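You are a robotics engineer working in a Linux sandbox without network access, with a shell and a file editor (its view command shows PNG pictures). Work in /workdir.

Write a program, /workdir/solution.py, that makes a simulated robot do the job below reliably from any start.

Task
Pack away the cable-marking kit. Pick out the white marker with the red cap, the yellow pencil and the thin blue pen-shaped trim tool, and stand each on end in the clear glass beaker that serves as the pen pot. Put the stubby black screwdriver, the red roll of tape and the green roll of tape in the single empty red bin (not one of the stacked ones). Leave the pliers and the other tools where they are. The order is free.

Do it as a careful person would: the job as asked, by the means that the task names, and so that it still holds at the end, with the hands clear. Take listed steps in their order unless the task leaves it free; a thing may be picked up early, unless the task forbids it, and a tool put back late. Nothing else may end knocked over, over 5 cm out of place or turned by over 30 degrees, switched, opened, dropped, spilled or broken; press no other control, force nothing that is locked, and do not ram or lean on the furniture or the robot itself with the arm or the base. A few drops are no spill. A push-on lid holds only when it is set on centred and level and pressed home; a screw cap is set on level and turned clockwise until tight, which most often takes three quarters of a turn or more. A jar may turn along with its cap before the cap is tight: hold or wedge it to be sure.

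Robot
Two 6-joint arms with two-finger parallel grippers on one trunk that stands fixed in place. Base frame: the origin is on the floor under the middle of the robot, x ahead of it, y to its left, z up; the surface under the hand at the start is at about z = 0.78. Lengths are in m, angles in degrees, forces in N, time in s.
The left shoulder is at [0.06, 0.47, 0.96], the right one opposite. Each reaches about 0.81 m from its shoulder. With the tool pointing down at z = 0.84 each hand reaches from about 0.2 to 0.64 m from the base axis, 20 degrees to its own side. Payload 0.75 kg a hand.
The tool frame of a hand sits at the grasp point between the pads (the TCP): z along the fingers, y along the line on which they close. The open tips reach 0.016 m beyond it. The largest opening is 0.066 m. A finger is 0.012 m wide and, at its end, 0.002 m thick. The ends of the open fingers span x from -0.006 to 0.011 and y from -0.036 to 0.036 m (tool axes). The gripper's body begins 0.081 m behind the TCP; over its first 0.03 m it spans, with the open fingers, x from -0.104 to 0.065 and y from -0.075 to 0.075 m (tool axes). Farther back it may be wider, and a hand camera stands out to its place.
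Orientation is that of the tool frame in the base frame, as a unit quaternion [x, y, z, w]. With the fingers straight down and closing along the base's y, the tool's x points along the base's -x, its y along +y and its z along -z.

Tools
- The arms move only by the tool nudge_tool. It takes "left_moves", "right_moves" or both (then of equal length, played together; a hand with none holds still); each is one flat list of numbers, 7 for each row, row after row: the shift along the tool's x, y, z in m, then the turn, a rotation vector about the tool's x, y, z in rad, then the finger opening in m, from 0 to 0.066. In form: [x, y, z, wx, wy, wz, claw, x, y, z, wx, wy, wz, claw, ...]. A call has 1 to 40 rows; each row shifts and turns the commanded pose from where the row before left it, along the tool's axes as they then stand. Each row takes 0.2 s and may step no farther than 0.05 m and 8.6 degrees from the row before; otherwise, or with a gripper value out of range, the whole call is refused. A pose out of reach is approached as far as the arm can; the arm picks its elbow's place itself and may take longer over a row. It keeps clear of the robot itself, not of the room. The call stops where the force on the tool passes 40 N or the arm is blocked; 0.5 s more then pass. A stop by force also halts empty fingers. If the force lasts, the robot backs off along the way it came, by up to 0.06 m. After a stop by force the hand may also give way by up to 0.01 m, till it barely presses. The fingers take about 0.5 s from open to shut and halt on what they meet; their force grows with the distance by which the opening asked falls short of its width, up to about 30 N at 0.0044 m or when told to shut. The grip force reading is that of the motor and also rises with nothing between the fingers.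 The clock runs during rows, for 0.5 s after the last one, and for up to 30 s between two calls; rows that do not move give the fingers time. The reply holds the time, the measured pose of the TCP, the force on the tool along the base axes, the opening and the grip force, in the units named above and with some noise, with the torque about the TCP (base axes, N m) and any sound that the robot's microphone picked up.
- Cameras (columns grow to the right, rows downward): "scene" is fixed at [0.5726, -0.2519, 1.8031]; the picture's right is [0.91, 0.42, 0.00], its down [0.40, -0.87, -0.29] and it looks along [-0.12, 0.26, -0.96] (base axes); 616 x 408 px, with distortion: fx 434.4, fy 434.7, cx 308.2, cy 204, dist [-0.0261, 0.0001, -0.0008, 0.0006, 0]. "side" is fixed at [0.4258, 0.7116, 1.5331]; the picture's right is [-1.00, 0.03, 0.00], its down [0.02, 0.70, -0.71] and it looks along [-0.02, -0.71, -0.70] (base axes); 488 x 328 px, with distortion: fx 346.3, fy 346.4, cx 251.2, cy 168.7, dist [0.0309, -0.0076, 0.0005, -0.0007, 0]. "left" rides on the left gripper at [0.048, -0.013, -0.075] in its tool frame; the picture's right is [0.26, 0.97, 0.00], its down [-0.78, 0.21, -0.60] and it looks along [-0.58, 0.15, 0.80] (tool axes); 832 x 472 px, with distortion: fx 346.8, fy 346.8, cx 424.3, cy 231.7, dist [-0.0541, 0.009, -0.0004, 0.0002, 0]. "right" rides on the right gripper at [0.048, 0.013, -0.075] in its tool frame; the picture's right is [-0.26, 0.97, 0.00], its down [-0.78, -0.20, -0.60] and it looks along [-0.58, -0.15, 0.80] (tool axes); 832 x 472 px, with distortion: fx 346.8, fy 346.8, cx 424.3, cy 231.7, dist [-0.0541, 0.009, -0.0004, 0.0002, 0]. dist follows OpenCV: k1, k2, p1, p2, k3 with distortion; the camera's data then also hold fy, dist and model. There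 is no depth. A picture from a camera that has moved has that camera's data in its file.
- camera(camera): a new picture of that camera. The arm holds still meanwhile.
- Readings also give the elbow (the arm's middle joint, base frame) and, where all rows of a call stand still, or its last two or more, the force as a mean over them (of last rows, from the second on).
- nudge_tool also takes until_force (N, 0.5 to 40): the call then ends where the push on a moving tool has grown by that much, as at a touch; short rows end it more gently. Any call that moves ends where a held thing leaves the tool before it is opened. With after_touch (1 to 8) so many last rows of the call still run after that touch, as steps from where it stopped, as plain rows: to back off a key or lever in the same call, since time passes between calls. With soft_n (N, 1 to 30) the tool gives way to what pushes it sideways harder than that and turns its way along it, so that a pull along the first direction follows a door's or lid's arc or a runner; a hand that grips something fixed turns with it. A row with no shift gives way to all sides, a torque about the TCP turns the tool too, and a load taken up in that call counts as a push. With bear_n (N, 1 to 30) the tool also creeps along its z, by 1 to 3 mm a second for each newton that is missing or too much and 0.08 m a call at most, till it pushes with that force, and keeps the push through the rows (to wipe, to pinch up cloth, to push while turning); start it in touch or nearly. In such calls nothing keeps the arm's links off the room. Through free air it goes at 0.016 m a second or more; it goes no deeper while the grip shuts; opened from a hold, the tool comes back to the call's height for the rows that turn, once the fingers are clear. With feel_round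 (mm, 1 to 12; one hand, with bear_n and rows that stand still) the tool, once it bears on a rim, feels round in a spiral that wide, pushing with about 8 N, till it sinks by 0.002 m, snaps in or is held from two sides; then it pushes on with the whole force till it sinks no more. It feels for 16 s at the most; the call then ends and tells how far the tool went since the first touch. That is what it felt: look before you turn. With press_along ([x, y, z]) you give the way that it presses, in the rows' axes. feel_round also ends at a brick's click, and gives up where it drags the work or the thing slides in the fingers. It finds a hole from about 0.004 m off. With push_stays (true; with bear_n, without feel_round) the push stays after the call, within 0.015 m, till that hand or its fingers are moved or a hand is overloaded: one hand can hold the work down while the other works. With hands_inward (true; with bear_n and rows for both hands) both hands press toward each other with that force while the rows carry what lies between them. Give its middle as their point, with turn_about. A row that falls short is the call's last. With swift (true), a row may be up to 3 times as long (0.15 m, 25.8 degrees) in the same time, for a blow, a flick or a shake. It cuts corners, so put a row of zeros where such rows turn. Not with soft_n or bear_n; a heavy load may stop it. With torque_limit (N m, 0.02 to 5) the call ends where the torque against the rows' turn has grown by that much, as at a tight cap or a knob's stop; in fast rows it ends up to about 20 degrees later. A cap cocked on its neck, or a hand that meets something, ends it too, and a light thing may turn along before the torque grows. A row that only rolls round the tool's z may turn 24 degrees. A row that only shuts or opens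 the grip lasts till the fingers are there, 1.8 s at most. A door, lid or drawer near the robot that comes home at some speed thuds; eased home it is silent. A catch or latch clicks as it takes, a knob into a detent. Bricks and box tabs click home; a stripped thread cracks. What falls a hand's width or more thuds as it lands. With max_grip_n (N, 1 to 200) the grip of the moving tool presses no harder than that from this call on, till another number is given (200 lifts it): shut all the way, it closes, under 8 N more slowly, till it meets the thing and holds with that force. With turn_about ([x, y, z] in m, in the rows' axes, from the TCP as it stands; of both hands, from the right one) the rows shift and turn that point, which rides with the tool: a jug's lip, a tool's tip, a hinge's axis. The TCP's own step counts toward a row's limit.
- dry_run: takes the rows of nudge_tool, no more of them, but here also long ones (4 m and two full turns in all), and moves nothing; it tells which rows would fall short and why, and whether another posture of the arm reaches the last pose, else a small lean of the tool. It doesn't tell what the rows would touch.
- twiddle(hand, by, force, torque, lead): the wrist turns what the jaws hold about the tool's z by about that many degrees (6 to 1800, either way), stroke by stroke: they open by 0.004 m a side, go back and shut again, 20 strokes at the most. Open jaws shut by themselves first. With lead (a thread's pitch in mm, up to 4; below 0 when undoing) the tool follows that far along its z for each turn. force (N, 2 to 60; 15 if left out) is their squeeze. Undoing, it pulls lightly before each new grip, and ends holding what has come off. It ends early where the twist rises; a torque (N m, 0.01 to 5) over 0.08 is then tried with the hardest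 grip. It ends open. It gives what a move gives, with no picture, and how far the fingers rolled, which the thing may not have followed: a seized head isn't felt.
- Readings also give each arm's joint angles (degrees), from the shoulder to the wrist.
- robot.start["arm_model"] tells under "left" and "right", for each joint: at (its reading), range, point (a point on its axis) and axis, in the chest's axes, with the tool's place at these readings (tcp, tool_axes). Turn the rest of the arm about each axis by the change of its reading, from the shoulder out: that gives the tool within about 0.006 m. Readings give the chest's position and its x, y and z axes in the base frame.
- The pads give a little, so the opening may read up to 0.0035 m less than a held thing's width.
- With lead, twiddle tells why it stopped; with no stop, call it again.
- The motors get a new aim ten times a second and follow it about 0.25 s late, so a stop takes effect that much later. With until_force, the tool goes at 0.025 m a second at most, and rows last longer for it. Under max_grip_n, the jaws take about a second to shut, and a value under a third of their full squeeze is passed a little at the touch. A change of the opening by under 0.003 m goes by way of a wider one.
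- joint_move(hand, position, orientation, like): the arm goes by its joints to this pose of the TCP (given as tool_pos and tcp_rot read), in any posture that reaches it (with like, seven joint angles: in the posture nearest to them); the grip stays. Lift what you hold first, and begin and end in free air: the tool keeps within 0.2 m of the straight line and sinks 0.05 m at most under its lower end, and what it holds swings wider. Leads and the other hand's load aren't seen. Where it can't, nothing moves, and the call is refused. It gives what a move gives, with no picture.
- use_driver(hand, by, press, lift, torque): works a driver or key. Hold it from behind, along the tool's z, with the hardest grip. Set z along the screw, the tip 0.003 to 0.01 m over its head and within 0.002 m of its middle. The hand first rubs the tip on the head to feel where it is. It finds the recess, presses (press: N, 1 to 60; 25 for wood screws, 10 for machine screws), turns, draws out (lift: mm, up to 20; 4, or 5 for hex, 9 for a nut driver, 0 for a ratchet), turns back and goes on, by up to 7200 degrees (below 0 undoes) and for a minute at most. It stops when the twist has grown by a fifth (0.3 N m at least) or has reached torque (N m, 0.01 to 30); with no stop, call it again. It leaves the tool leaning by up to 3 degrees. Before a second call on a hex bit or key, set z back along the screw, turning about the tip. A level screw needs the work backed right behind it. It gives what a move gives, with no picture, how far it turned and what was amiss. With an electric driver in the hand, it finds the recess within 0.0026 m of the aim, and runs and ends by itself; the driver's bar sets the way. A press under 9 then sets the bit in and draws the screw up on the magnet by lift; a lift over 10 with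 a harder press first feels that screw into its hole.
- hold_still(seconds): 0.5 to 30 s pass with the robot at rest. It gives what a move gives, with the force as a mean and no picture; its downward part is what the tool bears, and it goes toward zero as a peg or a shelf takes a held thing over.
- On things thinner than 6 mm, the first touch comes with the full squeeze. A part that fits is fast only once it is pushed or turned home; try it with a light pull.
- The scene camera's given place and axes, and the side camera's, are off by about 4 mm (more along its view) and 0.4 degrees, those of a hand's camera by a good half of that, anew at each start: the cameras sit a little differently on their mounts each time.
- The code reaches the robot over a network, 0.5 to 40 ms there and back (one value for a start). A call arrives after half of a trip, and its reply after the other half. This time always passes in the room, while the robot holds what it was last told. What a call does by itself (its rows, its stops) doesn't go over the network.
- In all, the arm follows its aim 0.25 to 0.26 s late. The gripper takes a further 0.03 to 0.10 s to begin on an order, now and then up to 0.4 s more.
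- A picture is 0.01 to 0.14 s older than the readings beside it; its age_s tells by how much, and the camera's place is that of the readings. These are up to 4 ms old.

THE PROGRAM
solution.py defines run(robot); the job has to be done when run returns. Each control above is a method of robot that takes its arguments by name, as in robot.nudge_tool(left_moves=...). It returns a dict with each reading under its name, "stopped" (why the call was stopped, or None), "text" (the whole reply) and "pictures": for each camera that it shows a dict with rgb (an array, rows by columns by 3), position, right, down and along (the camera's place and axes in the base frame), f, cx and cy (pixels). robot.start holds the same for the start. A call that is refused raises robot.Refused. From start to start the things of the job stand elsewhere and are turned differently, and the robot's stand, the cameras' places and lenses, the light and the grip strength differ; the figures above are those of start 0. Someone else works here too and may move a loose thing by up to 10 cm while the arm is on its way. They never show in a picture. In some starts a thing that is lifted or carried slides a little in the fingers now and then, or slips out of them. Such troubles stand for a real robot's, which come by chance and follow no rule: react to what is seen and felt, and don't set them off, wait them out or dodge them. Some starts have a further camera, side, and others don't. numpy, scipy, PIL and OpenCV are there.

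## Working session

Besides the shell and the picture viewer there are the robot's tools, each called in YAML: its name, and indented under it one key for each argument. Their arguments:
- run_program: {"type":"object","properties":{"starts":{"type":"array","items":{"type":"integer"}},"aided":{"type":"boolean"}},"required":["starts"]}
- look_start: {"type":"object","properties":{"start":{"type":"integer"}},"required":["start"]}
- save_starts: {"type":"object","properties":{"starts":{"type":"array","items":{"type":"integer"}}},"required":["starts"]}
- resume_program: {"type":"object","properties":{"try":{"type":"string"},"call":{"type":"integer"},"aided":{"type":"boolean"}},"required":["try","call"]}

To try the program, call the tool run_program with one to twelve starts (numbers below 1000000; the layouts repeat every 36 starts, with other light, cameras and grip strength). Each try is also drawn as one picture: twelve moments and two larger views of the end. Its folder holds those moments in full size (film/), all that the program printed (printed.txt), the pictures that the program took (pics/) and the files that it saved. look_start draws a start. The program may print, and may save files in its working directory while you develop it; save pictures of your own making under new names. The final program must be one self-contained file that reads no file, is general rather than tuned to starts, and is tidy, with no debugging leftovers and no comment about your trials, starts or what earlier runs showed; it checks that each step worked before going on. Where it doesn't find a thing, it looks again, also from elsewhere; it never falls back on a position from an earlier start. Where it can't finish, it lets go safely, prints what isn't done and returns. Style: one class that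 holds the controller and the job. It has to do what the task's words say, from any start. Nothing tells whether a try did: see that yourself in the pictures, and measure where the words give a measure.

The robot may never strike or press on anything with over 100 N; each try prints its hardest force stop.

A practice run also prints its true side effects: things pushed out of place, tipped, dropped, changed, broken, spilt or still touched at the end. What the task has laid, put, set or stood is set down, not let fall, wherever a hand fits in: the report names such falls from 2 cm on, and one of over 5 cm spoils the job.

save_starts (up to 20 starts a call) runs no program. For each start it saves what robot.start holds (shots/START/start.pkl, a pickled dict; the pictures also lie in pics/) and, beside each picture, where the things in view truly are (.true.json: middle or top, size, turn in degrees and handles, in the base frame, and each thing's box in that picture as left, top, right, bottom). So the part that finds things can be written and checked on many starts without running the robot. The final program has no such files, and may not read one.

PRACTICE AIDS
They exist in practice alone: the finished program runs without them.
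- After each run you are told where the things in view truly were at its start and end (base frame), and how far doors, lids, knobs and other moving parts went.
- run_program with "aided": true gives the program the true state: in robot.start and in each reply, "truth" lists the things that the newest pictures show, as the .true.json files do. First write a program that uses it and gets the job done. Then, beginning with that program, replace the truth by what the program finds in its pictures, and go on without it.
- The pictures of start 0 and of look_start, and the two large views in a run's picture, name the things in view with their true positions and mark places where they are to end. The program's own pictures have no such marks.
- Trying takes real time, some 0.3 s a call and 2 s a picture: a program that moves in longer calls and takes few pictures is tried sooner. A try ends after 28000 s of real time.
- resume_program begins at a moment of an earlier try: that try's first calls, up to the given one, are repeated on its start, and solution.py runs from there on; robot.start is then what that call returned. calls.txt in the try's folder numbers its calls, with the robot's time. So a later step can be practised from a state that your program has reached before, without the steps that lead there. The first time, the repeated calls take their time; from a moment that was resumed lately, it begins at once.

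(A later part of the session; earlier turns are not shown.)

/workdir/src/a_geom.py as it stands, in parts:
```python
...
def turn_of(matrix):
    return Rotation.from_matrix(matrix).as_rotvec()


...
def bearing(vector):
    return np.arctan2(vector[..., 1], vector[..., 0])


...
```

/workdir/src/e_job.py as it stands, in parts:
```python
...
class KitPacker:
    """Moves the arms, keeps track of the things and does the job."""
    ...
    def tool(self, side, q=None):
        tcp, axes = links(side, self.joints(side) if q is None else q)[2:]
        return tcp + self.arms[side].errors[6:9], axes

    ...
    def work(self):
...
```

```bash
cd /workdir && head -c 29000 src/e_job.py
```

```text
# ---------------------------------------------------------------- the job

HOMES = {"green tape": "bin", "red tape": "bin", "screwdriver": "bin",
         "trim tool": "beaker", "pencil": "beaker", "marker": "beaker"}
MIDDLE = np.array([0.5, 0.0, TABLE])
FOUND = 0.62
JOINT_STEPS = np.array([0.065, 0.055, 0.07, 0.12, 0.1, 0.13])
ERROR_SPREAD = np.array([0.04, 0.007, 0.007, 0.06, 0.06, 0.06, 0.01, 0.01, 0.005] + [0.002] * 3 + [0.004] * 3)


class KitPacker:
    """Moves the arms, keeps track of the things and does the job."""

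    def __init__(self, robot):
        self.robot, self.reading = robot, robot.start
        self.things = {name: Record(name=name, shape=shape, place="unknown", axes=np.eye(3), origin=MIDDLE, relays=0,
                                    misses=0) for name, shape in SHAPES.items()}
        self.wood_tones = dict.fromkeys(SIDES + ("scene",), np.array([0.15, 0.2, 5.3]))
        self.reference = self.edge = self.bare = self.clutter = None
        self.arms = {}
        for side in SIDES:
            picture, (tcp, axes) = robot.start["pictures"][side], self.read_tool(side)
            self.arms[side] = Record(
                command=self.read_joints(side), direction=np.zeros(6), opening=OPEN, load=None, hold=None,
                errors=np.zeros(15), sightings=[], camera=(np.array(picture["position"]) - tcp) @ axes,
                camera_axes=np.array([picture["right"], picture["down"], picture["along"]]) @ axes)

    # ------------------------------------------------------------ where the arms are

    def read_joints(self, side):
        return rad(np.delete(self.reading[side + "_joint angles"], 2))

    def read_tool(self, side):
        return np.array(self.reading[side + "_tool_pos"]), Rotation.from_quat(self.reading[side + "_tcp_rot"]).as_matrix()

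    def joints(self, side):
        return self.read_joints(side) + self.arms[side].errors[:6]

    def tool(self, side, q=None):
        tcp, axes = links(side, self.joints(side) if q is None else q)[2:]
        return tcp + self.arms[side].errors[6:9], axes

    def solve(self, side, tcp, axes, near=None):
        return joints_for(side, tcp - self.arms[side].errors[6:9], axes, near)

    def hand(self, side, q=None):
        tcp, axes = self.tool(side, q)
        return placed(hand_spheres(side, self.arms[side].opening), axes, tcp)

    def load(self, side, q=None):
        arm, (tcp, axes) = self.arms[side], self.tool(side, q)
        if arm.load is None:
            return np.zeros((0, 4))
        return placed(arm.load.shape.spheres, axes @ arm.hold.axes, tcp + axes @ arm.hold.origin)

    def limbs(self, side):
        elbow, wrist = links(side, self.joints(side))[:2]
        line = np.vstack([np.linspace(SHOULDER[side], elbow, 10), np.linspace(elbow, wrist, 10)])
        return np.c_[line, np.full(len(line), 0.045)]

    def true_camera(self, side, sighting, errors):
        """Place and axes of a hand camera, from what the motors say and the arm's errors."""
        read_tcp, read_axes = links(side, sighting.q)[2:]
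        tcp, axes = links(side, sighting.q + errors[:6])[2:]
        position = tcp + errors[6:9] + axes @ ((sighting.position - read_tcp) @ read_axes + errors[9:12])
        return position, sighting.axes @ read_axes @ (axes @ turn(errors[12:])).T

    def calibrate(self, side):
        """Fits the arm's joint offsets and its camera's mount to the matched pictures."""
        arm = self.arms[side]
        sightings = arm.sightings[:3] + arm.sightings[3:][-9:]
        weights = []
        for sighting in sightings:
            slack = np.repeat([0.0005, 0.002] if sighting is sightings[-1] else [0.0012, 0.004], 3)
            spread = np.linalg.inv(sighting.match.information) + np.diag(slack ** 2)
            weights.append(np.linalg.cholesky(np.linalg.inv(spread)).T)

        def misfit(errors):
            rows = [errors / ERROR_SPREAD]
            for sighting, weight in zip(sightings, weights):
                position, axes = self.true_camera(side, sighting, errors)
                spin = axes.T @ sighting.match.axes
                shift = position + spin @ (sighting.pivot - sighting.match.position) - sighting.pivot
                rows.append(weight @ np.r_[shift, turn_of(spin)])
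            return np.concatenate(rows)

        arm.errors = least_squares(misfit, arm.errors, x_scale=ERROR_SPREAD, loss="soft_l1", f_scale=2.0,
                                   max_nfev=12).x

    # ------------------------------------------------------------ moving

    def rows_for(self, side, path, trim):
        """Rows that lead the soft joints along a path; with trim, the error left by the last move is taken out."""
        arm = self.arms[side]
        last = self.read_joints(side)
        bias = arm.command + joint_lag(side, last, arm.direction) - last if trim else 0.0
        tcp, axes = links(side, arm.command)[2:]
        rows = []
        for q in path:
            q = q - arm.errors[:6]
            arm.direction = np.clip(arm.direction + (q - last) / rad(0.06), -1, 1)
            command, last = q - joint_lag(side, q, arm.direction) + bias, q
            end, end_axes = links(side, command)[2:]
            parts = int(max(np.linalg.norm(end - tcp) / 0.046, np.linalg.norm(turn_of(axes.T @ end_axes)) / 0.14)) + 1
            for step in np.linspace(arm.command, command, parts + 1)[1:]:
                end, end_axes = links(side, step)[2:]
                rows.append([*((end - tcp) @ axes), *turn_of(axes.T @ end_axes), arm.opening])
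                tcp, axes = end, end_axes
            arm.command = command
        return rows

    def play(self, rows):
        """Sends rows to one or both arms."""
        count = max(map(len, rows.values()))
        for side in rows:
            rows[side] += [[0] * 6 + [self.arms[side].opening]] * (count - len(rows[side]))
        for first in range(0, count, 40):
            try:
                self.reading = self.robot.nudge_tool(
                    **{side + "_moves": [float(value) for row in rows[side][first:first + 40] for value in row]
                       for side in rows})
                stopped = self.reading["stopped"]
            except self.robot.Refused as refusal:
                stopped = str(refusal)
            if stopped:
                for side in rows:
                    self.arms[side].command, self.arms[side].direction = self.read_joints(side), np.zeros(6)
                raise Trouble(stopped)

    def follow(self, paths, trim=False):
        self.play({side: self.rows_for(side, path, trim) for side, path in paths.items()})

    def sweep(self, waypoints):
        """Joint path through waypoints that slows down at each."""
        path = []
        for start, end in zip(waypoints, waypoints[1:]):
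            count = int(np.linalg.norm((end - start) / JOINT_STEPS, 4)) + 2
            shares = np.interp(np.arange(1, count + 1), [0, 1, count - 1, count], [0, 0.5, count - 1.5, count - 1])
            path += list(start + np.outer(shares / (count - 1), end - start))
        return path

    def glide(self, side, tcp, axes, step=0.02, trim=False):
        """Moves the tool in a straight line."""
        q, (start, start_axes) = self.joints(side), self.tool(side)
        spin = turn_of(axes @ start_axes.T)
        count = int(max(np.linalg.norm(tcp - start) / step, np.linalg.norm(spin) / 0.08)) + 2
        path = []
        for share in np.interp(np.arange(1, count + 1), [0, 1, count - 1, count], [0, 0.5, count - 1.5, count - 1]):
            share /= count - 1
            q = self.solve(side, start + share * (tcp - start), turn(share * spin) @ start_axes, q)
            if q is None:
                raise Trouble("the straight way is out of reach")
            path.append(q)
        self.follow({side: path}, trim)

    def route(self, side, goal):
        """Joint path to a posture, lifted at the shoulder as far as it takes to clear everything."""
        start, obstacles = self.joints(side), self.obstacles()
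        choices = []
        for lifts in sorted(product((0, 6, 13, 22), repeat=2), key=sum):
            vias = [q - rad([0, lift, 0, 0, 0, 0]) for q, lift in zip((start, goal), lifts) if lift]
            path = self.sweep([start, *vias, goal])
            gaps = []
            for q in [start, *path]:
                spheres = np.vstack([self.hand(side, q), self.load(side, q)])
                gaps.append(min(clearance(obstacles, spheres), (spheres[:, 2] - spheres[:, 3]).min() - TABLE))
            if min(gaps) >= min(gaps[0], gaps[-1], 0.028) - 0.001:
                return path
            choices.append((min(gaps), path))
        return max(choices, key=lambda choice: choice[0])[1]

    def travel(self, side, tcp, axes):
        goal = self.solve(side, tcp, axes)
        if goal is None:
            raise Trouble("the place is out of reach")
        self.follow({side: self.route(side, goal)})

    def grip(self, side, opening):
        self.arms[side].opening = opening
        self.play({side: [[0] * 6 + [opening]] * 2})
        return self.reading[side + "_gripper_width"]

    def parking(self, side):
        return joints_for(side, np.array([0.22, -0.45 * MIRROR[side], 1.05]), pointing(0.0))

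    def park(self, sides=SIDES):
        """Takes the hands out of the scene camera's way."""
        goals = {side: self.parking(side) + self.arms[side].errors[:6] for side in sides}
        paths = {side: self.route(side, goal) for side, goal in goals.items()
                 if abs(goal - self.joints(side)).max() > rad(6)}
        if paths:
            self.follow(paths)

    def anchor(self, side, q):
        """Goes to motor angles by an absolute move, after which the commanded pose is known exactly."""
        tcp, axes = links(side, q)[2:]
        self.reading = self.robot.joint_move(hand=side, position=tcp.tolist(), like=np.insert(np.degrees(q), 2, 0).tolist(),
                                             orientation=Rotation.from_matrix(axes).as_quat().tolist())
        self.arms[side].command = self.read_joints(side) if self.reading["stopped"] else q

    # ------------------------------------------------------------ looking

    def look(self, camera):
        """Takes a picture; that of a hand is matched to the table and refines the arm's calibration."""
        picture = self.robot.camera(camera=camera)["pictures"][camera]
        position, axes = np.array(picture["position"]), np.array([picture["right"], picture["down"], picture["along"]])
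        if camera in SIDES:
            arm = self.arms[camera]
            sighting = Record(q=self.read_joints(camera), position=position, axes=axes, pivot=self.tool(camera)[0])
            position, axes = self.true_camera(camera, sighting, arm.errors)
        view = make_view(picture, position, axes, self.wood_tones[camera])
        self.wood_tones[camera] = view.wood_tone
        if camera in SIDES:
            for search in (False, True)[not arm.sightings:1 + (len(arm.sightings) < 3)]:
                sighting.match = match_grain(view, self.reference, sighting.pivot, search)
                if sighting.match:
                    arm.sightings.append(sighting)
                    self.calibrate(camera)
                    view.position, view.axes = self.true_camera(camera, sighting, arm.errors)
                    break
        for side in SIDES:
            slack = [0, 0, 0, 0.005 if side == camera else 0.015 if self.arms[side].sightings else 0.04]
            hide(view, self.hand(side) + slack)
            if side != camera:
                hide(view, self.limbs(side) + slack)
        if self.edge is not None:
            hide(view, edging(self.edge))
        return view

    def beside_bin(self, views):
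        """The views with the bin hidden in them."""
        box = self.things["bin"]
        if box.place == "unknown":
            return views
        corners = placed(box.shape.points[::5], box.axes, box.origin)
        covers = [np.uint8(silhouette(view, corners, 6) & (view.maps["red"] > 0.3)) for view in views]
        return [Record(**{**vars(view), "shown": view.shown * (1 - cv2.dilate(cover, disc(3)))})
                for view, cover in zip(views, covers)]

    def locate(self, thing, views, radius, least=FOUND):
        """Looks for a thing on the table around where it was; a vessel takes its contents along."""
        shape = thing.shape
        fit = find_lying(views if shape.kind == "bin" else self.beside_bin(views), shape, shape.features,
                         TABLE + shape.rest, thing.origin if radius < 0.3 else MIDDLE, radius)
        if fit.score < least:
            return False
        if shape.kind in ("tape", "beaker"):
            fit.axes = np.eye(3)
        for inner in self.inside(thing.name):
            spin = fit.axes @ thing.axes.T
            inner.axes, inner.origin = spin @ inner.axes, fit.origin + spin @ (inner.origin - thing.origin)
        thing.axes, thing.origin, thing.place = fit.axes, fit.origin, "table"
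        return True

    def relocate(self, thing, views):
        return self.locate(thing, views, 0.012, 0.72) or self.locate(thing, views, 0.13)

    def inside(self, vessel):
        return [thing for thing in self.things.values() if thing.place == vessel]

    def map_table(self, view):
        """Notes the bare wood, and as clutter whatever else lies on the table."""
        known = np.zeros(view.shown.shape, bool)
        for thing in self.things.values():
            if thing.place != "unknown":
                known |= silhouette(view, placed(thing.shape.points[::3], thing.axes, thing.origin), 4)
        pixels = project(view, GRID)
        shown = (sample(view.shown, pixels) > 0.5) & (GRID[..., 0] > self.edge + 0.004)
        self.bare = np.where(shown, sample(np.maximum(view.woody, known), pixels) > 0.5, self.bare)
        taken = cv2.morphologyEx(np.uint8(shown & ~self.bare), cv2.MORPH_OPEN, disc(5))[::3, ::3]
        rim, spots = taken > cv2.erode(taken, disc(3)), GRID[::3, ::3]
        self.clutter = np.vstack([spots[taken > 0] + 0.045 * UP]
                                 + [spots[rim] + height * UP for height in np.arange(0.003, 0.045, 0.006)])

    def obstacles(self, without=None):
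        bodies = [placed(thing.shape.points, thing.axes, thing.origin) for thing in self.things.values()
                  if thing.place not in ("unknown", "hand") and thing is not without]
        return cKDTree(np.vstack([self.clutter, *bodies]), balanced_tree=False, compact_nodes=False)

    def aim(self, side, target, distance, elevation):
        """Brings a hand's camera to look at a place, through the gap between the fingertips."""
        camera, other = self.arms[side].camera, SIDES[side == "left"]
        sight = unit(np.array([0.002, 0.0, 0.016]) - camera)
        obstacles, partner = self.obstacles(), np.vstack([self.hand(other), self.limbs(other)])

        def pose_of(params):
            axes = pointing(*params[:3])
            return target - axes @ (params[3] * sight + camera), axes

        def cost(params, _):
            tcp, axes = pose_of(params)
            spheres = placed(hand_spheres(side, OPEN), axes, tcp)
            apart = np.linalg.norm(spheres[::4, None, :3] - partner[::2, :3], axis=2).min()
            return (self.strain(side, [tcp], axes) + ((np.arcsin(-axes[2] @ sight) - elevation) / rad(10)) ** 2
                    + ((params[3] - distance) / 0.05) ** 2 + excess(0.14, apart, 0.015)
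                    + 3 * crowding(clearance(obstacles, spheres), 0.029) + excess(TABLE + 0.1, tcp[2], 0.01))

        outward = bearing(target - SHOULDER[side])
        seeds = [(outward + rad(swing), rad(tilt), rad(roll), distance)
                 for swing, tilt, roll in product((-30, 0, 30), (0, 20, 40), (0, -150, 150))]
        value, params = cheapest(cost, seeds, (0.2, 0.15, 0.2, 0.03))
        if value > 2 * HOPELESS:
            return []
        self.arms[side].opening = OPEN
        self.travel(side, *pose_of(params))
        return [self.look(side)]

    def survey(self):
        """Finds the table and the things, and calibrates both arms in a few postures high above them."""
        for side in SIDES:
            self.anchor(side, self.parking(side))
        scene = self.look("scene")
        self.bare, self.edge = table_top(scene)
        hide(scene, edging(self.edge))
        self.reference = grain_reference(scene)
        views = []
        postures = ([35, 2, 99, 0, 79, 0], [37, 6, 97, 0, 58, -77], [34, 12, 91, -16, 50, -119],
                    [25, 10, 90, 15, 70, 60], [20, 5, 95, 0, 75, -30])
        for posture in postures:
            sides = [side for side in SIDES if len(self.arms[side].sightings) < 3]
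            if sides:
                self.follow({side: self.sweep([self.joints(side), rad(posture)]) for side in sides})
                views += [self.look(side) for side in sides]
        for thing in self.things.values():
            self.locate(thing, [scene], 0.55) or self.locate(thing, views[2:], 0.55)
            if thing.name == "bin" and thing.place == "table":
                self.locate(thing, [scene] + views, 0.012)
        self.map_table(scene)

    def take_stock(self):
        """With the hands out of the way, brings the places of all things up to date."""
        self.park()
        scene = self.look("scene")
        for thing in self.things.values():
            if thing.place == "table" and not self.relocate(thing, [scene]):
                thing.place = "unknown"
            if thing.place == "unknown":
                self.locate(thing, [scene], 0.55)
        self.map_table(scene)

    # ------------------------------------------------------------ planning

    def strain(self, side, tcps, axes):
        """Cost of holding the tool at some places: a stretched elbow, a straight wrist or a joint's end."""
        worst, first = 0.0, None
        for tcp in tcps:
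            q = self.solve(side, tcp, axes, first)
            if q is None:
                return 100 + 100 * np.linalg.norm(tcp - HAND * axes[:, 2] - SHOULDER[side])
            first = q if first is None else first
            motor = q - self.arms[side].errors[:6]
            worst = max(worst, excess(rad(55), q[2], rad(11)) + excess(rad(18), min(abs(q[4]), abs(motor[4])), rad(7))
                        + excess(np.maximum(LOWEST_JOINTS - motor, motor - HIGHEST_JOINTS).max(), 0, rad(1))
                        + (abs(q - first)[[3, 5]].max() / rad(35)) ** 2 + 0.1 * (q[3] ** 2 + q[5] ** 2 / 2))
        return worst

    def hand_crowding(self, side, obstacles, opening, tcp, axes, shifts):
        model = hand_spheres(side, round(opening, 3))
        spheres = placed(model, axes, tcp)
        over_table = (spheres[:, 2] - spheres[:, 3])[model[:, 2] < -0.02].min() - TABLE
        return crowding(min(clearance(obstacles, spheres, shifts), over_table), 0.013)

    def grasp_cost(self, side, thing, grasp, obstacles, bound):
        cost = grasp.cost + self.strain(side, [grasp.tcp, grasp.tcp + grasp.entry + 0.055 * UP], grasp.axes)
        if cost < bound:
            cost += self.hand_crowding(side, obstacles, grasp.opening, grasp.tcp, grasp.axes,
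                                       [0 * UP, grasp.entry, grasp.entry + 0.03 * UP])
        if cost < bound and not grasp.around:
            own = cKDTree(placed(thing.shape.points[::2], thing.axes, thing.origin))
            fingers = placed(hand_spheres(side, grasp.opening), grasp.axes, grasp.tcp)
            cost += crowding(clearance(own, fingers, [0 * UP, 0.01 * UP]), 0.007)
        return cost

    def free_spots(self, thing, obstacles):
        """Bare places where a thing can wait for the arm that is nearer to its home, and their cost."""
        home = self.things[HOMES[thing.name]]
        taker = min(SIDES, key=lambda side: np.linalg.norm(home.origin - SHOULDER[side]))
        room = cv2.distanceTransform(np.uint8(self.bare), cv2.DIST_L2, 3) * CELL
        size = np.linalg.norm(thing.shape.points[:, :2], axis=1).max()

        def spot_cost(spot):
            row, column = np.clip(np.int32((spot - GRID[0, 0])[:2] / CELL), 0, np.array(room.shape) - 1)
            low, high = obstacles.query([spot, spot + 0.08 * UP])[0]
            return (excess(size + 0.012, room[row, column], 0.005) + excess(size + 0.03, low, 0.015)
                    + excess(0.1, high, 0.03) + excess(np.hypot(*(spot - SHOULDER[taker])[:2]), 0.55, 0.04))

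        spots = GRID[::14, ::14][room[::14, ::14] > size].astype(float)
        return spots, spot_cost

    def site(self, side, thing, hold, goal, obstacles):
        if goal == "beaker":
            return beaker_site(side, thing.shape, hold, self.things[goal])
        if goal == "bin":
            return bin_site(side, thing.shape, hold, self.things[goal], self.inside(goal))
        spots, spot_cost = self.free_spots(thing, obstacles)
        spots = sorted(spots, key=lambda spot: spot_cost(spot) + excess(np.hypot(*(spot - SHOULDER[side])[:2]), 0.57, 0.04))
        return table_site(side, thing.shape, hold, spots[:5], spot_cost)

    def plan_release(self, side, thing, hold, goal, obstacles, start=None):
        """The best pose in which to let go of a thing at a goal."""
        site = self.site(side, thing, hold, goal, obstacles)
        opening = min(OPEN, hold.width + (0.02 if goal == "table" else 0.009))
        lifts = np.outer(np.linspace(0, site.rise - 0.015, 7), UP)

        def cost(params, bound):
            tcp, axes, total = site.pose_of(params)
            total += excess(TABLE + 0.001, (tcp + 0.016 * axes[:, 2])[2], 0.002)
            if total < bound:
                total += self.strain(side, [tcp, tcp + site.rise * UP], axes)
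            if total < min(bound, 100):
                total += self.hand_crowding(side, obstacles, opening, tcp, axes, lifts[:3])
            if total < min(bound, 100):
                spheres = placed(thing.shape.spheres, axes @ hold.axes, tcp + axes @ hold.origin)
                total += crowding(clearance(obstacles, spheres, lifts), 0.011 if goal == "beaker" else 0.008)
            return total

        value, params = cheapest(cost, site.seeds if start is None else [start, start], site.steps)
        tcp, axes, _ = site.pose_of(params)
        return Record(cost=value, params=params, tcp=tcp, axes=axes, opening=opening, rise=site.rise, goal=goal)

    def plan_move(self, thing, goal):
        """The best arm and grasp to bring a thing to a goal."""
        obstacles = self.obstacles(thing)
        grasps = [grasp_pose(thing, option) for option in grasp_options(thing.shape)]
        families = {}
        for side, grasp in product(SIDES, sorted(grasps, key=lambda grasp: grasp.cost)):
            option = grasp.option
            key = side, option.grip, option.pitch, option.yaw * (thing.shape.kind != "tape")
            bound = families[key][0] if key in families else 2 * HOPELESS
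            cost = self.grasp_cost(side, thing, grasp, obstacles, bound) if grasp.cost < bound else bound
            if cost < bound:
                families[key] = cost, side, grasp
        best = Record(cost=np.inf)
        for side in SIDES:
            least = 0.0
            for cost, _, grasp in sorted((entry for entry in families.values() if entry[1] == side),
                                         key=lambda entry: entry[0])[:12]:
                if cost + 0.6 * least < best.cost:
                    release = self.plan_release(side, thing, grasp.hold, goal, obstacles)
                    least = min(least or np.inf, release.cost, 10.0)
                    if cost + release.cost < best.cost:
                        best = Record(cost=cost + release.cost, thing=thing, side=side, grasp=grasp, release=release)
        return best

    def plan_thing(self, thing):
        """Brings a thing home if that goes well, else first to a better place on the table."""
        plan = self.plan_move(thing, HOMES[thing.name])
        if plan.cost > POOR + 4 * thing.relays and thing.relays < 3:
            relay = self.plan_move(thing, "table")
            if relay.cost + POOR + 4 * thing.relays < plan.cost:
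                return relay
        return plan

    def next_plan(self):
        plans = []
        for name in sorted(HOMES, key=lambda name: self.things[name].misses):
            thing = self.things[name]
            if thing.place == "table" and self.things[HOMES[name]].place == "table" and thing.misses < 6:
                plans.append(self.plan_thing(thing))
                if plans[-1].cost < POOR + 3:
                    return plans[-1]
        return min((plan for plan in plans if plan.cost < 2 * HOPELESS), key=lambda plan: plan.cost, default=None)

    # ------------------------------------------------------------ steps

    def pick(self, plan):
        """Looks at the thing from just above it, grasps it and lifts it."""
        side, thing, grasp = plan.side, plan.thing, plan.grasp
        arm = self.arms[side]
        arm.opening = OPEN
        self.travel(side, grasp.tcp + grasp.entry + 0.055 * UP, grasp.axes)
        before = Record(**vars(thing))
        if not self.locate(thing, [self.look(side)], 0.012) or np.linalg.norm(thing.origin - before.origin) > 0.02:
            raise Trouble(f"the {thing.name} is not where it was")
        option = grasp.option
        if thing.shape.kind == "pen" and thing.axes[:, 0] @ before.axes[:, 0] < 0:
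            option = Record(**{**vars(option), "yaw": option.yaw + np.pi,
                               "grip": thing.shape.grips[option.grip == thing.shape.grips[0]]})
        grasp = grasp_pose(thing, option)
        arm.opening = grasp.opening
        self.glide(side, grasp.tcp + grasp.entry, grasp.axes)
        self.glide(side, grasp.tcp, grasp.axes, 0.008, trim=True)
        width = self.grip(side, 0.0)
        if not -0.0045 < width - grasp.hold.width < 0.009:
            raise Trouble(f"the fingers missed the {thing.name}")
        tcp, axes = self.tool(side)
        hold = grasp.hold
        hold.origin = hold.origin + (grasp.tcp - tcp) @ axes * [1, 0, 1]
        arm.load, arm.hold, thing.place = thing, hold, "hand"
        arm.opening = 0.0
        self.glide(side, tcp + grasp.entry + 0.055 * UP, axes, 0.015)

    def put(self, side, goal):
        """Carries the held thing over its goal, checks both, sets it down and lets go."""
        arm, other = self.arms[side], SIDES[side == "left"]
        thing = arm.load
        release = self.plan_release(side, thing, arm.hold, goal, self.obstacles())
        self.travel(side, release.tcp + release.rise * UP, release.axes)
        if goal == "beaker":
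            views = self.aim(other, self.things[goal].origin + 0.11 * UP, 0.3, rad(42))
            fit = find_held(views, thing.shape, *self.tool(side), arm.hold)
            if fit.score > FOUND:
                arm.hold.axes, arm.hold.origin = fit.axes, fit.origin
            self.relocate(self.things[goal], views + [self.look("scene")])
        elif goal == "bin":
            self.relocate(self.things[goal], [self.look(side), self.look("scene")])
        release = self.plan_release(side, thing, arm.hold, goal, self.obstacles(), release.params)
        self.glide(side, release.tcp + (release.rise - 0.008) * UP, release.axes)
        self.glide(side, release.tcp + 0.02 * UP, release.axes, 0.015, trim=True)
        self.glide(side, release.tcp, release.axes, 0.008, trim=True)
        tcp, axes = self.tool(side)
        self.grip(side, release.opening)
        thing.axes, thing.origin = axes @ arm.hold.axes, tcp + axes @ arm.hold.origin
        thing.place, arm.load = goal, None
        self.glide(side, tcp + release.rise * UP, axes, 0.015)
        if goal == "table":
            thing.relays += 1
        elif goal == "beaker":
            self.park([side])
            views = self.beside_bin([self.look(other), self.look("scene")])
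            for pen in self.inside(goal):
                fit = find_leaning(views, pen.shape, self.things[goal].origin)
                pen.axes, pen.origin = fit.axes, fit.origin
        else:
            thing.origin[2] -= (placed(thing.shape.spheres, thing.axes, thing.origin) @ [0, 0, 1, -1]).min() - TABLE
            thing.origin[2] += BIN_FLOOR + TAPE_HEIGHT * sum(
                np.hypot(*(under.origin - thing.origin)[:2]) < 0.025 for under in self.inside(goal) if under is not thing)

    def back_off(self):
        """After trouble: forgets what has been lost, lets go of a bad grip and rises."""
        for side, arm in self.arms.items():
            self.reading = self.robot.hold_still(seconds=0.5)
            if arm.load and self.reading[side + "_gripper_width"] < arm.hold.width - 0.0045:
                arm.load.place, arm.load = "unknown", None
            if arm.load is None and arm.opening == 0:
                self.grip(side, round(min(OPEN, self.reading[side + "_gripper_width"] + 0.015), 3))
            tcp, axes = self.tool(side)
            if tcp[2] < TABLE + 0.15:
          
```

```bash
cd /workdir && tail -c +28900 src/e_job.py; ls dev runs | head -80; cat dev/load.py dev/ed.py dev/mont.py; cat dev/plan1.py
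```

```text
 0.015), 3))
            tcp, axes = self.tool(side)
            if tcp[2] < TABLE + 0.15:
                self.glide(side, tcp + 0.06 * UP, axes)

    def work(self):
        self.survey()
        plan = None
        for _ in range(20):
            try:
                holder = next((side for side in SIDES if self.arms[side].load), None)
                if holder is None:
                    self.take_stock()
                    plan = self.next_plan()
                    if plan is None:
                        break
                    self.pick(plan)
                self.put(plan.side, plan.release.goal)
            except Trouble as trouble:
                print("trying again:", trouble)
                plan.thing.misses += 1
                self.back_off()
        for name, home in HOMES.items():
            if self.things[name].place != home:
                print(f"not done: the {name} is not in the {home}")


def run(robot):
    KitPacker(robot).work()
dev:
cam.py
ed.py
exp_old.py
fake.py
fitbox.py
ik.py
kin.py
load.py
mont.py
p1.py
p1b.py
plan1.py
reg.py
t1.py
t2.py
t3.py
t4.py
t5.py
t6.py
t7.py
t8.py
v1.py
v2.py
v3.py
v4.py

runs:
003_start0
004_start1
004_start21
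004_start8
005_start8
006_start8
007_start36
007_start37
007_start38
007_start39
007_start40
007_start41
007_start42
007_start43
007_start44
007_start45
007_start46
007_start47
import glob,pickle,numpy as np,time,sys,cv2
G={'__name__':'sol'}
for f in sorted(glob.glob('/workdir/src/*.py')): exec(compile(open(f).read(),f,'exec'),G)
globals().update({k:v for k,v in G.items() if not k.startswith('__')})
def truth_of(T):
    o={}
    for t in T:
        n={'marker pen':'marker','lab beaker':'beaker','pencil':'pencil','trim tool':'trim tool','stubby screwdriver':'screwdriver','stacking parts bin':'bin'}.get(t['name'])
        c=np.array(t['centre']);y=np.radians(t['yaw'])
        if t['name']=='insulating tape':n='green tape' if c[1]>0 else 'red tape'
        if n is None or (n=='bin' and c[1]<-.5):continue
        if n in('pencil','trim tool'):y+=np.pi/2
        if n=='screwdriver':c=c-.026*heading(y)
        if n=='beaker':c=c+.0022*heading(y)
        c[2]=.78+SHAPES[n].rest;o[n]=(c,y)
    return o
def axes_of(p): return np.array([p['right'],p['down'],p['along']])
def q_of(rep,side): return np.radians(np.array(rep[side+'_joint angles'])[[0,1,3,4,5,6]])
def arm_spheres(side,q,op):
    e,w,p,R=links(side,q);h=hand_spheres(side,op)
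    line=np.vstack([np.linspace(SHOULDER[side],e,10),np.linspace(e,w,10)])
    return np.vstack([np.c_[h[:,:3]@R.T+p,h[:,3]+.04],np.c_[line,np.full(20,.08)]])
def own_spheres(side,p,op):
    q=G['CAM'][side];Rc=axes_of(p);R=Rc.T@q[1];t=p['position']-R@q[0];h=hand_spheres(side,op)
    return np.c_[h[:,:3]@R.T+t,h[:,3]+.004]
d=pickle.load(open('/workdir/shots/0/start.pkl','rb'));G['CAM']={}
for s in SIDES:
    R=Rotation.from_quat(d[s+'_tcp_rot']).as_matrix();p=d['pictures'][s];G['CAM'][s]=(R.T@(p['position']-d[s+'_tool_pos']),axes_of(p)@R)
def sub(f,a,b):
    f='/workdir/src/'+f;s=open(f).read();assert s.count(a)==1,(a,s.count(a));open(f,'w').write(s.replace(a,b))
def cut(f,a,b,new):
    f='/workdir/src/'+f;s=open(f).read();i=s.index(a);j=s.index(b,i) if b else len(s);open(f,'w').write(s[:i]+new+s[j:])
import pickle,sys,numpy as np,cv2
def mont(ims,cols,name,scale=1):
    h=max(i.shape[0] for i in ims);w=max(i.shape[1] for i in ims)
    rows=(len(ims)+cols-1)//cols
    M=np.zeros((rows*h,cols*w,3),np.uint8)
    for k,i in enumerate(ims):
        r,c=divmod(k,cols);M[r*h:r*h+i.shape[0],c*w:c*w+i.shape[1]]=i
    if scale!=1:M=cv2.resize(M,None,fx=scale,fy=scale,interpolation=cv2.INTER_AREA if scale<1 else cv2.INTER_CUBIC)
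    cv2.imwrite(name,M[:,:,::-1])
if __name__=='__main__':
    cam=sys.argv[1];a,b=int(sys.argv[2]),int(sys.argv[3])
    ims=[]
    for s in range(a,b):
        d=pickle.load(open(f'shots/{s}/start.pkl','rb'))
        if cam not in d['pictures']: continue
        im=d['pictures'][cam]['rgb'].copy()
        cv2.putText(im,str(s),(5,25),0,0.8,(255,255,0),2)
        ims.append(im)
    mont(ims,3,f'view/m_{cam}_{a}.png',float(sys.argv[4]) if len(sys.argv)>4 else 1)
from load import *
np.set_printoptions(precision=1,suppress=True,linewidth=200)
class R: pass
def setup(s):
    R.start=d=pickle.load(open(f'/workdir/shots/{s}/start.pkl','rb'));K=KitPacker(R)
    import json
    T=truth_of(json.load(open(glob.glob(f'/workdir/shots/{s}/pics/*scene.true.json')[0]))['things'])
    for f in glob.glob(f'/workdir/shots/{s}/pics/*.true.json'):T={**truth_of(json.load(open(f))['things']),**T}
    p=d['pictures']['scene'];R.camera=lambda camera:d
    v=K.look('scene');K.bare,K.edge=table_top(v);K.bare=GRID[...,0]>K.edge
    for n,(c,y) in T.items():
        t=K.things[n];t.origin=c;t.axes=rot(2,y) if t.shape.kind not in('tape','beaker') else np.eye(3);t.place='table'
    for t in K.things.values():K.locate(t,[v],.012)
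    K.map_table(v);return K
if __name__=='__main__':
  for s in map(int,sys.argv[1:]):
    K=setup(s);t0=time.time();o='%2d'%s
    for i in range(10):
        p=K.next_plan()
        if p is None:break
        t,r,g=p.thing,p.release,p.grasp
        t.axes=r.axes@g.hold.axes;t.origin=r.tcp+r.axes@g.hold.origin;t.place=r.goal;z=t.origin[2]
        if r.goal=='table':t.relays+=1;t.origin[2]=TABLE+t.shape.rest;t.axes=rot(2,bearing(t.axes[:,0]));ex=''
        if r.goal=='bin':
            n=sum(np.hypot(*(u.origin-t.origin)[:2])<.02 for u in K.inside('bin') if u is not t);t.origin[2]=TABLE+BIN_FLOOR+t.shape.rest+n*TAPE_HEIGHT;t.axes=rot(2,bearing(t.axes[:,0]));ex='v%.0f^%d f%.0f'%(r.params[1]*1e3,n,(z-t.origin[2])*1e3)
        if r.goal=='beaker':
            b=K.things['beaker'].origin;ra=t.shape.spheres[0,3];f=r.params[2]*heading(r.params[0])+r.params[3]*heading(r.params[0]+np.pi/2);up=unit(.092*UP+(.033-ra)*unit(unit(heading(r.params[0]))*.02-f)-f)
            ac=heading(bearing(up)+np.pi/2);t.axes=np.c_[up,ac,np.cross(up,ac)];t.origin=b+f+.003*UP+t.shape.half*up;ex='f%.0f'%(r.params[4]*1e3)
        o+='|%s%s>%s %.0f+%.0f w%.0f p%.0f c%.0f %s'%(t.name[:3],p.side[0].upper(),r.goal[:2],p.cost-r.cost,r.cost,g.hold.width*1e3,np.degrees(g.option.pitch),np.degrees(g.option.cant),ex)
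    print(o,[n for n in HOMES if K.things[n].place!=HOMES[n]],'%.0fs'%(time.time()-t0),flush=True)
```

View /workdir/start0/pics/000_scene.png

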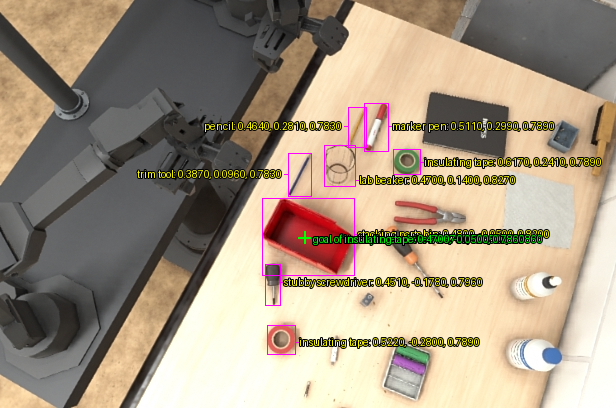

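```bash
cd /workdir && cat > dev/trailer.py <<'EOF'


# ================================================================ DEV TRAILER
import pickle as _pickle, time as _time, traceback as _tb
_LOG = []
_TXT = open("log.txt", "w")
def _say(*a):
    print(*a, file=_TXT); _TXT.flush()
class _Proxy:
    def __init__(self, robot):
        self._r = robot; self.start = robot.start; self.Refused = robot.Refused; self.t = 0.0; self.n = 0; self.truth = {}
        self._note(robot.start)
    def _note(self, rep):
        self.truth = rep.get("truth") or self.truth
    def __getattr__(self, name):
        f = getattr(self._r, name)
        def call(**kw):
            self.n += 1
            try:
                rep = f(**kw)
            except self.Refused as e:
                _say("   REFUSED", name, e); _LOG.append((name, kw, str(e))); raise
            self.t = rep.get("time_s", self.t); self._note(rep)
            r = dict(rep)
            if r.get("pictures"):
                r["pictures"] = {c: {**p, "rgb": cv2.imencode(".png", p["rgb"])[1]} for c, p in r["pictures"].items()}
            _LOG.append((name, kw, r))
            if rep.get("stopped"): _say("   STOP", self.n, rep["stopped"])
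            txt = rep.get("text", "")
            for line in txt.split("\n"):
                if "sound" in line or "heard" in line or "thud" in line: _say("   SOUND", self.n, line)
            return rep
        return call
_TN = {"marker": "marker pen", "beaker": "lab beaker", "pencil": "pencil", "trim tool": "trim tool", "screwdriver": "stubby screwdriver",
       "bin": "stacking parts bin", "red tape": "insulating tape", "green tape": "insulating tape"}
def _err(K, thing):
    c = [t for t in (K.robot.truth or []) if t["name"] == _TN[thing.name]]
    if not c: return ""
    o = thing.origin + (0.026 * thing.axes[:, 0] if thing.name == "screwdriver" else 0)
    t = min(c, key=lambda t: np.linalg.norm(np.array(t["centre"]) - o))
    return "err %s tilt %s" % (np.round((o - np.array(t["centre"])) * 1e3).astype(int), t.get("tilt"))
def _wrap(owner, name, after):
    g = owner is None
    f = globals()[name] if g else getattr(owner, name, None)
    if f is None: return
    def w(*a, **k):
        t0 = _time.process_time(); r = f(*a, **k); after(r, _time.process_time() - t0, *a, **k); return r
    if g: globals()[name] = w
    else: setattr(owner, name, w)
_last = {}
_mm = lambda v: np.round(np.asarray(v) * 1e3, 1)
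_wrap(None, "find_lying", lambda r, dt, *a, **k: _last.update(fit=r))
_wrap(None, "find_held", lambda r, dt, views, shape, tcp, axes, hold, *a, **k: _say("   held", shape.colour, "%.2f sh %.2f" % (r.score, r.shown), _mm(r.params[:2]), "swing %.1f" % np.degrees(r.params[2]), _mm(r.params[3:])))
_wrap(None, "find_leaning", lambda r, dt, views, shape, *a, **k: _say("   leaning", shape.colour, "%.2f sh %.2f" % (r.score, r.shown), np.round(r.params, 3)))
_wrap(None, "match_grain", lambda r, dt, view, ref, pivot, search: _say("   grain", search, "NONE" if r is None else "%.2f shift %s" % (r.likeness, _mm(r.position + r.axes.T @ view.axes @ (pivot - view.position) - pivot)), "%.1fs" % dt))
_wrap(KitPacker, "locate", lambda r, dt, K, thing, views, radius, *a, **k: _say("   locate", thing.name, len(views), radius, r, "%.2f sh %.2f" % (_last["fit"].score, _last["fit"].shown), _mm(_last["fit"].origin), "yaw %.0f" % np.degrees(bearing(_last["fit"].axes[:, 0])), _err(K, thing), "%.1fs" % dt))
def _plan(r, dt, K, thing, goal, *a, **k):
    if r.cost == np.inf: return _say("  plan", thing.name, goal, "none")
    _say("  plan", thing.name, goal, r.side, "%.1f+%.1f" % (r.cost - r.release.cost, r.release.cost), "w%.0f p%.0f c%.0f" % (r.grasp.hold.width * 1e3, np.degrees(r.grasp.option.pitch), np.degrees(r.grasp.option.cant)), np.round(r.release.params, 3), "%.1fs" % dt)
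_wrap(KitPacker, "plan_move", _plan)
def _glide(r, dt, K, side, tcp, axes, *a, **k):
    p, R = K.tool(side)
    _say("   glide", K.robot.n, side[0], "to", _mm(tcp), "off", _mm(p - tcp), "%.1f deg" % np.degrees(np.linalg.norm(turn_of(R @ axes.T))), "F", K.reading[side + "_force"], "w", K.reading[side + "_gripper_width"])
_wrap(KitPacker, "glide", _glide)
_wrap(KitPacker, "travel", _glide)
_wrap(KitPacker, "grip", lambda r, dt, K, side, opening, *a, **k: _say("   grip", K.robot.n, side[0], opening, "->", r, K.reading[side + "_gripper_force"], "F", K.reading[side + "_force"]))
def _enter(name, text):
    f = getattr(KitPacker, name, None)
    if f is None: return
    def w(K, *a, **k):
        _say("%s t=%.0f n=%d" % (name.upper(), K.robot.t, K.robot.n), text(K, *a, **k)); return f(K, *a, **k)
    setattr(KitPacker, name, w)
_enter("pick", lambda K, plan: "%s %s > %s" % (plan.thing.name, plan.side, plan.release.goal))
_enter("put", lambda K, side, goal, *a: "%s %s" % (side, goal))
_enter("take_stock", lambda K, *a: "")
_enter("back_off", lambda K, *a: "")
_enter("look", lambda K, camera: camera)
_print = print
def print(*a, **k):
    _print(*a, **k)
    if "file" not in k: _print("PRINT", *a, file=_TXT)
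def run(robot):
    proxy = _Proxy(robot); K = KitPacker(proxy)
    try:
        K.work()
    except Exception:
        _say(_tb.format_exc()); _print(_tb.format_exc()[-600:])
    finally:
        for side in SIDES: _say(side, np.round(np.degrees(K.arms[side].errors[:6]), 1), _mm(K.arms[side].errors[6:12]), np.round(np.degrees(K.arms[side].errors[12:]), 1))
        _say("END t=%.0f cpu=%.0f" % (proxy.t, _time.process_time()))
        _pickle.dump((robot.start, _LOG), open("log.pkl", "wb"))
EOF
cat > dev/build.sh <<'EOF'
#!/bin/bash
cd /workdir
python3 - "$1" <<'PY'
import glob,sys
s="\n".join(open(f).read().rstrip("\n")+"\n" for f in sorted(glob.glob('src/*.py')))
if sys.argv[1]=='dev': s+=open('dev/trailer.py').read()
open('solution.py','w').write(s)
compile(s,'solution.py','exec');print(len(s.split('\n')),'lines')
PY
EOF
chmod +x dev/build.sh; cp solution.py dev/exp_collect.py; dev/build.sh dev
```

```text
1402 lines
```

run_program:
  starts: [0,1]
  aided: true

```text
start 0: the program ran to its end; ended at 363 s after 144 calls; force stops 0; side effects: none; picture: runs/008_start0/film.png
truly, at the start (base frame, m): marker pen middle [0.511, 0.299, 0.789], turned 94.0 degrees; lab beaker middle [0.47, 0.14, 0.827], turned -11.0 degrees; pencil middle [0.464, 0.281, 0.783], turned 2.0 degrees; trim tool middle [0.387, 0.096, 0.783], turned -180.0 degrees; stubby screwdriver middle [0.451, -0.178, 0.796], turned -61.0 degrees; stacking parts bin middle [0.48, -0.05, 0.82], turned -90.0 degrees; insulating tape middle [0.522, -0.28, 0.789], turned 172.0 degrees; insulating tape middle [0.617, 0.241, 0.789], turned 46.0 degrees
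truly, at the end (base frame, m): marker pen middle [0.511, 0.299, 0.789], turned 94.0 degrees; lab beaker middle [0.47, 0.14, 0.827], turned -11.0 degrees; pencil middle [0.488, 0.137, 0.841], turned -122.0 degrees; trim tool middle [0.479, 0.132, 0.839], turned -148.0 degrees; stubby screwdriver middle [0.523, -0.046, 0.805], turned 2.0 degrees; stacking parts bin middle [0.48, -0.05, 0.82], turned -90.0 degrees; insulating tape middle [0.431, -0.063, 0.811], turned 169.0 degrees; insulating tape middle [0.437, -0.064, 0.792], turned -75.0 degrees; black test probe middle [0.48, -0.644, 0.79], turned -87.0 degrees; red test probe middle [0.48, -0.671, 0.79], turned -87.0 degrees
trying again: the marker is not where it was
trying again: the marker is not where it was
trying again: the marker is not where it was
trying again: the marker is not where it was
trying again: the marker is not where it was
trying again: the marker is not where it was
not done: the marker is not in the beaker

start 1: the program ran to its end; ended at 359 s after 144 calls; force stops 0; side effects: none; picture: runs/008_start1/film.png
truly, at the start (base frame, m): marker pen middle [0.315, 0.15, 0.789], turned -177.0 degrees; lab beaker middle [0.461, 0.009, 0.827], turned -19.0 degrees; pencil middle [0.422, 0.183, 0.783], turned 20.0 degrees; trim tool middle [0.346, 0.016, 0.783], turned 52.0 degrees; stubby screwdriver middle [0.306, -0.417, 0.796], turned 119.0 degrees; stacking parts bin middle [0.336, -0.109, 0.82], turned -86.0 degrees; insulating tape middle [0.488, -0.329, 0.789], turned 132.0 degrees; insulating tape middle [0.648, 0.131, 0.789], turned 104.0 degrees; nine volt battery middle [0.61, -0.22, 0.804], turned -102.0 degrees; power resistor middle [0.59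, -0.35, 0.785], turned -75.0 degrees; blackened fuse middle [0.57, -0.45, 0.783], turned 10.0 degrees; cross screwdriver middle [0.68, -0.09, 0.795], turned -28.0 degrees
truly, at the end (base frame, m): marker pen middle [0.315, 0.15, 0.789], turned -177.0 degrees; lab beaker middle [0.461, 0.009, 0.827], turned -19.0 degrees; pencil middle [0.477, 0.003, 0.841], turned -93.0 degrees; trim tool middle [0.475, 0.013, 0.84], turned -64.0 degrees; stubby screwdriver middle [0.318, -0.117, 0.838], turned 0.0 degrees; stacking parts bin middle [0.336, -0.109, 0.82], turned -86.0 degrees; insulating tape middle [0.287, -0.115, 0.792], turned -142.0 degrees; insulating tape middle [0.289, -0.115, 0.811], turned -27.0 degrees; black test probe middle [0.43, -0.744, 0.79], turned -87.0 degrees; blackened fuse middle [0.57, -0.45, 0.783], turned 10.0 degrees
trying again: the marker is not where it was
trying again: the marker is not where it was
trying again: the marker is not where it was
trying again: the marker is not where it was
trying again: the marker is not where it was
trying again: the marker is not where it was
not done: the marker is not in the beaker
```

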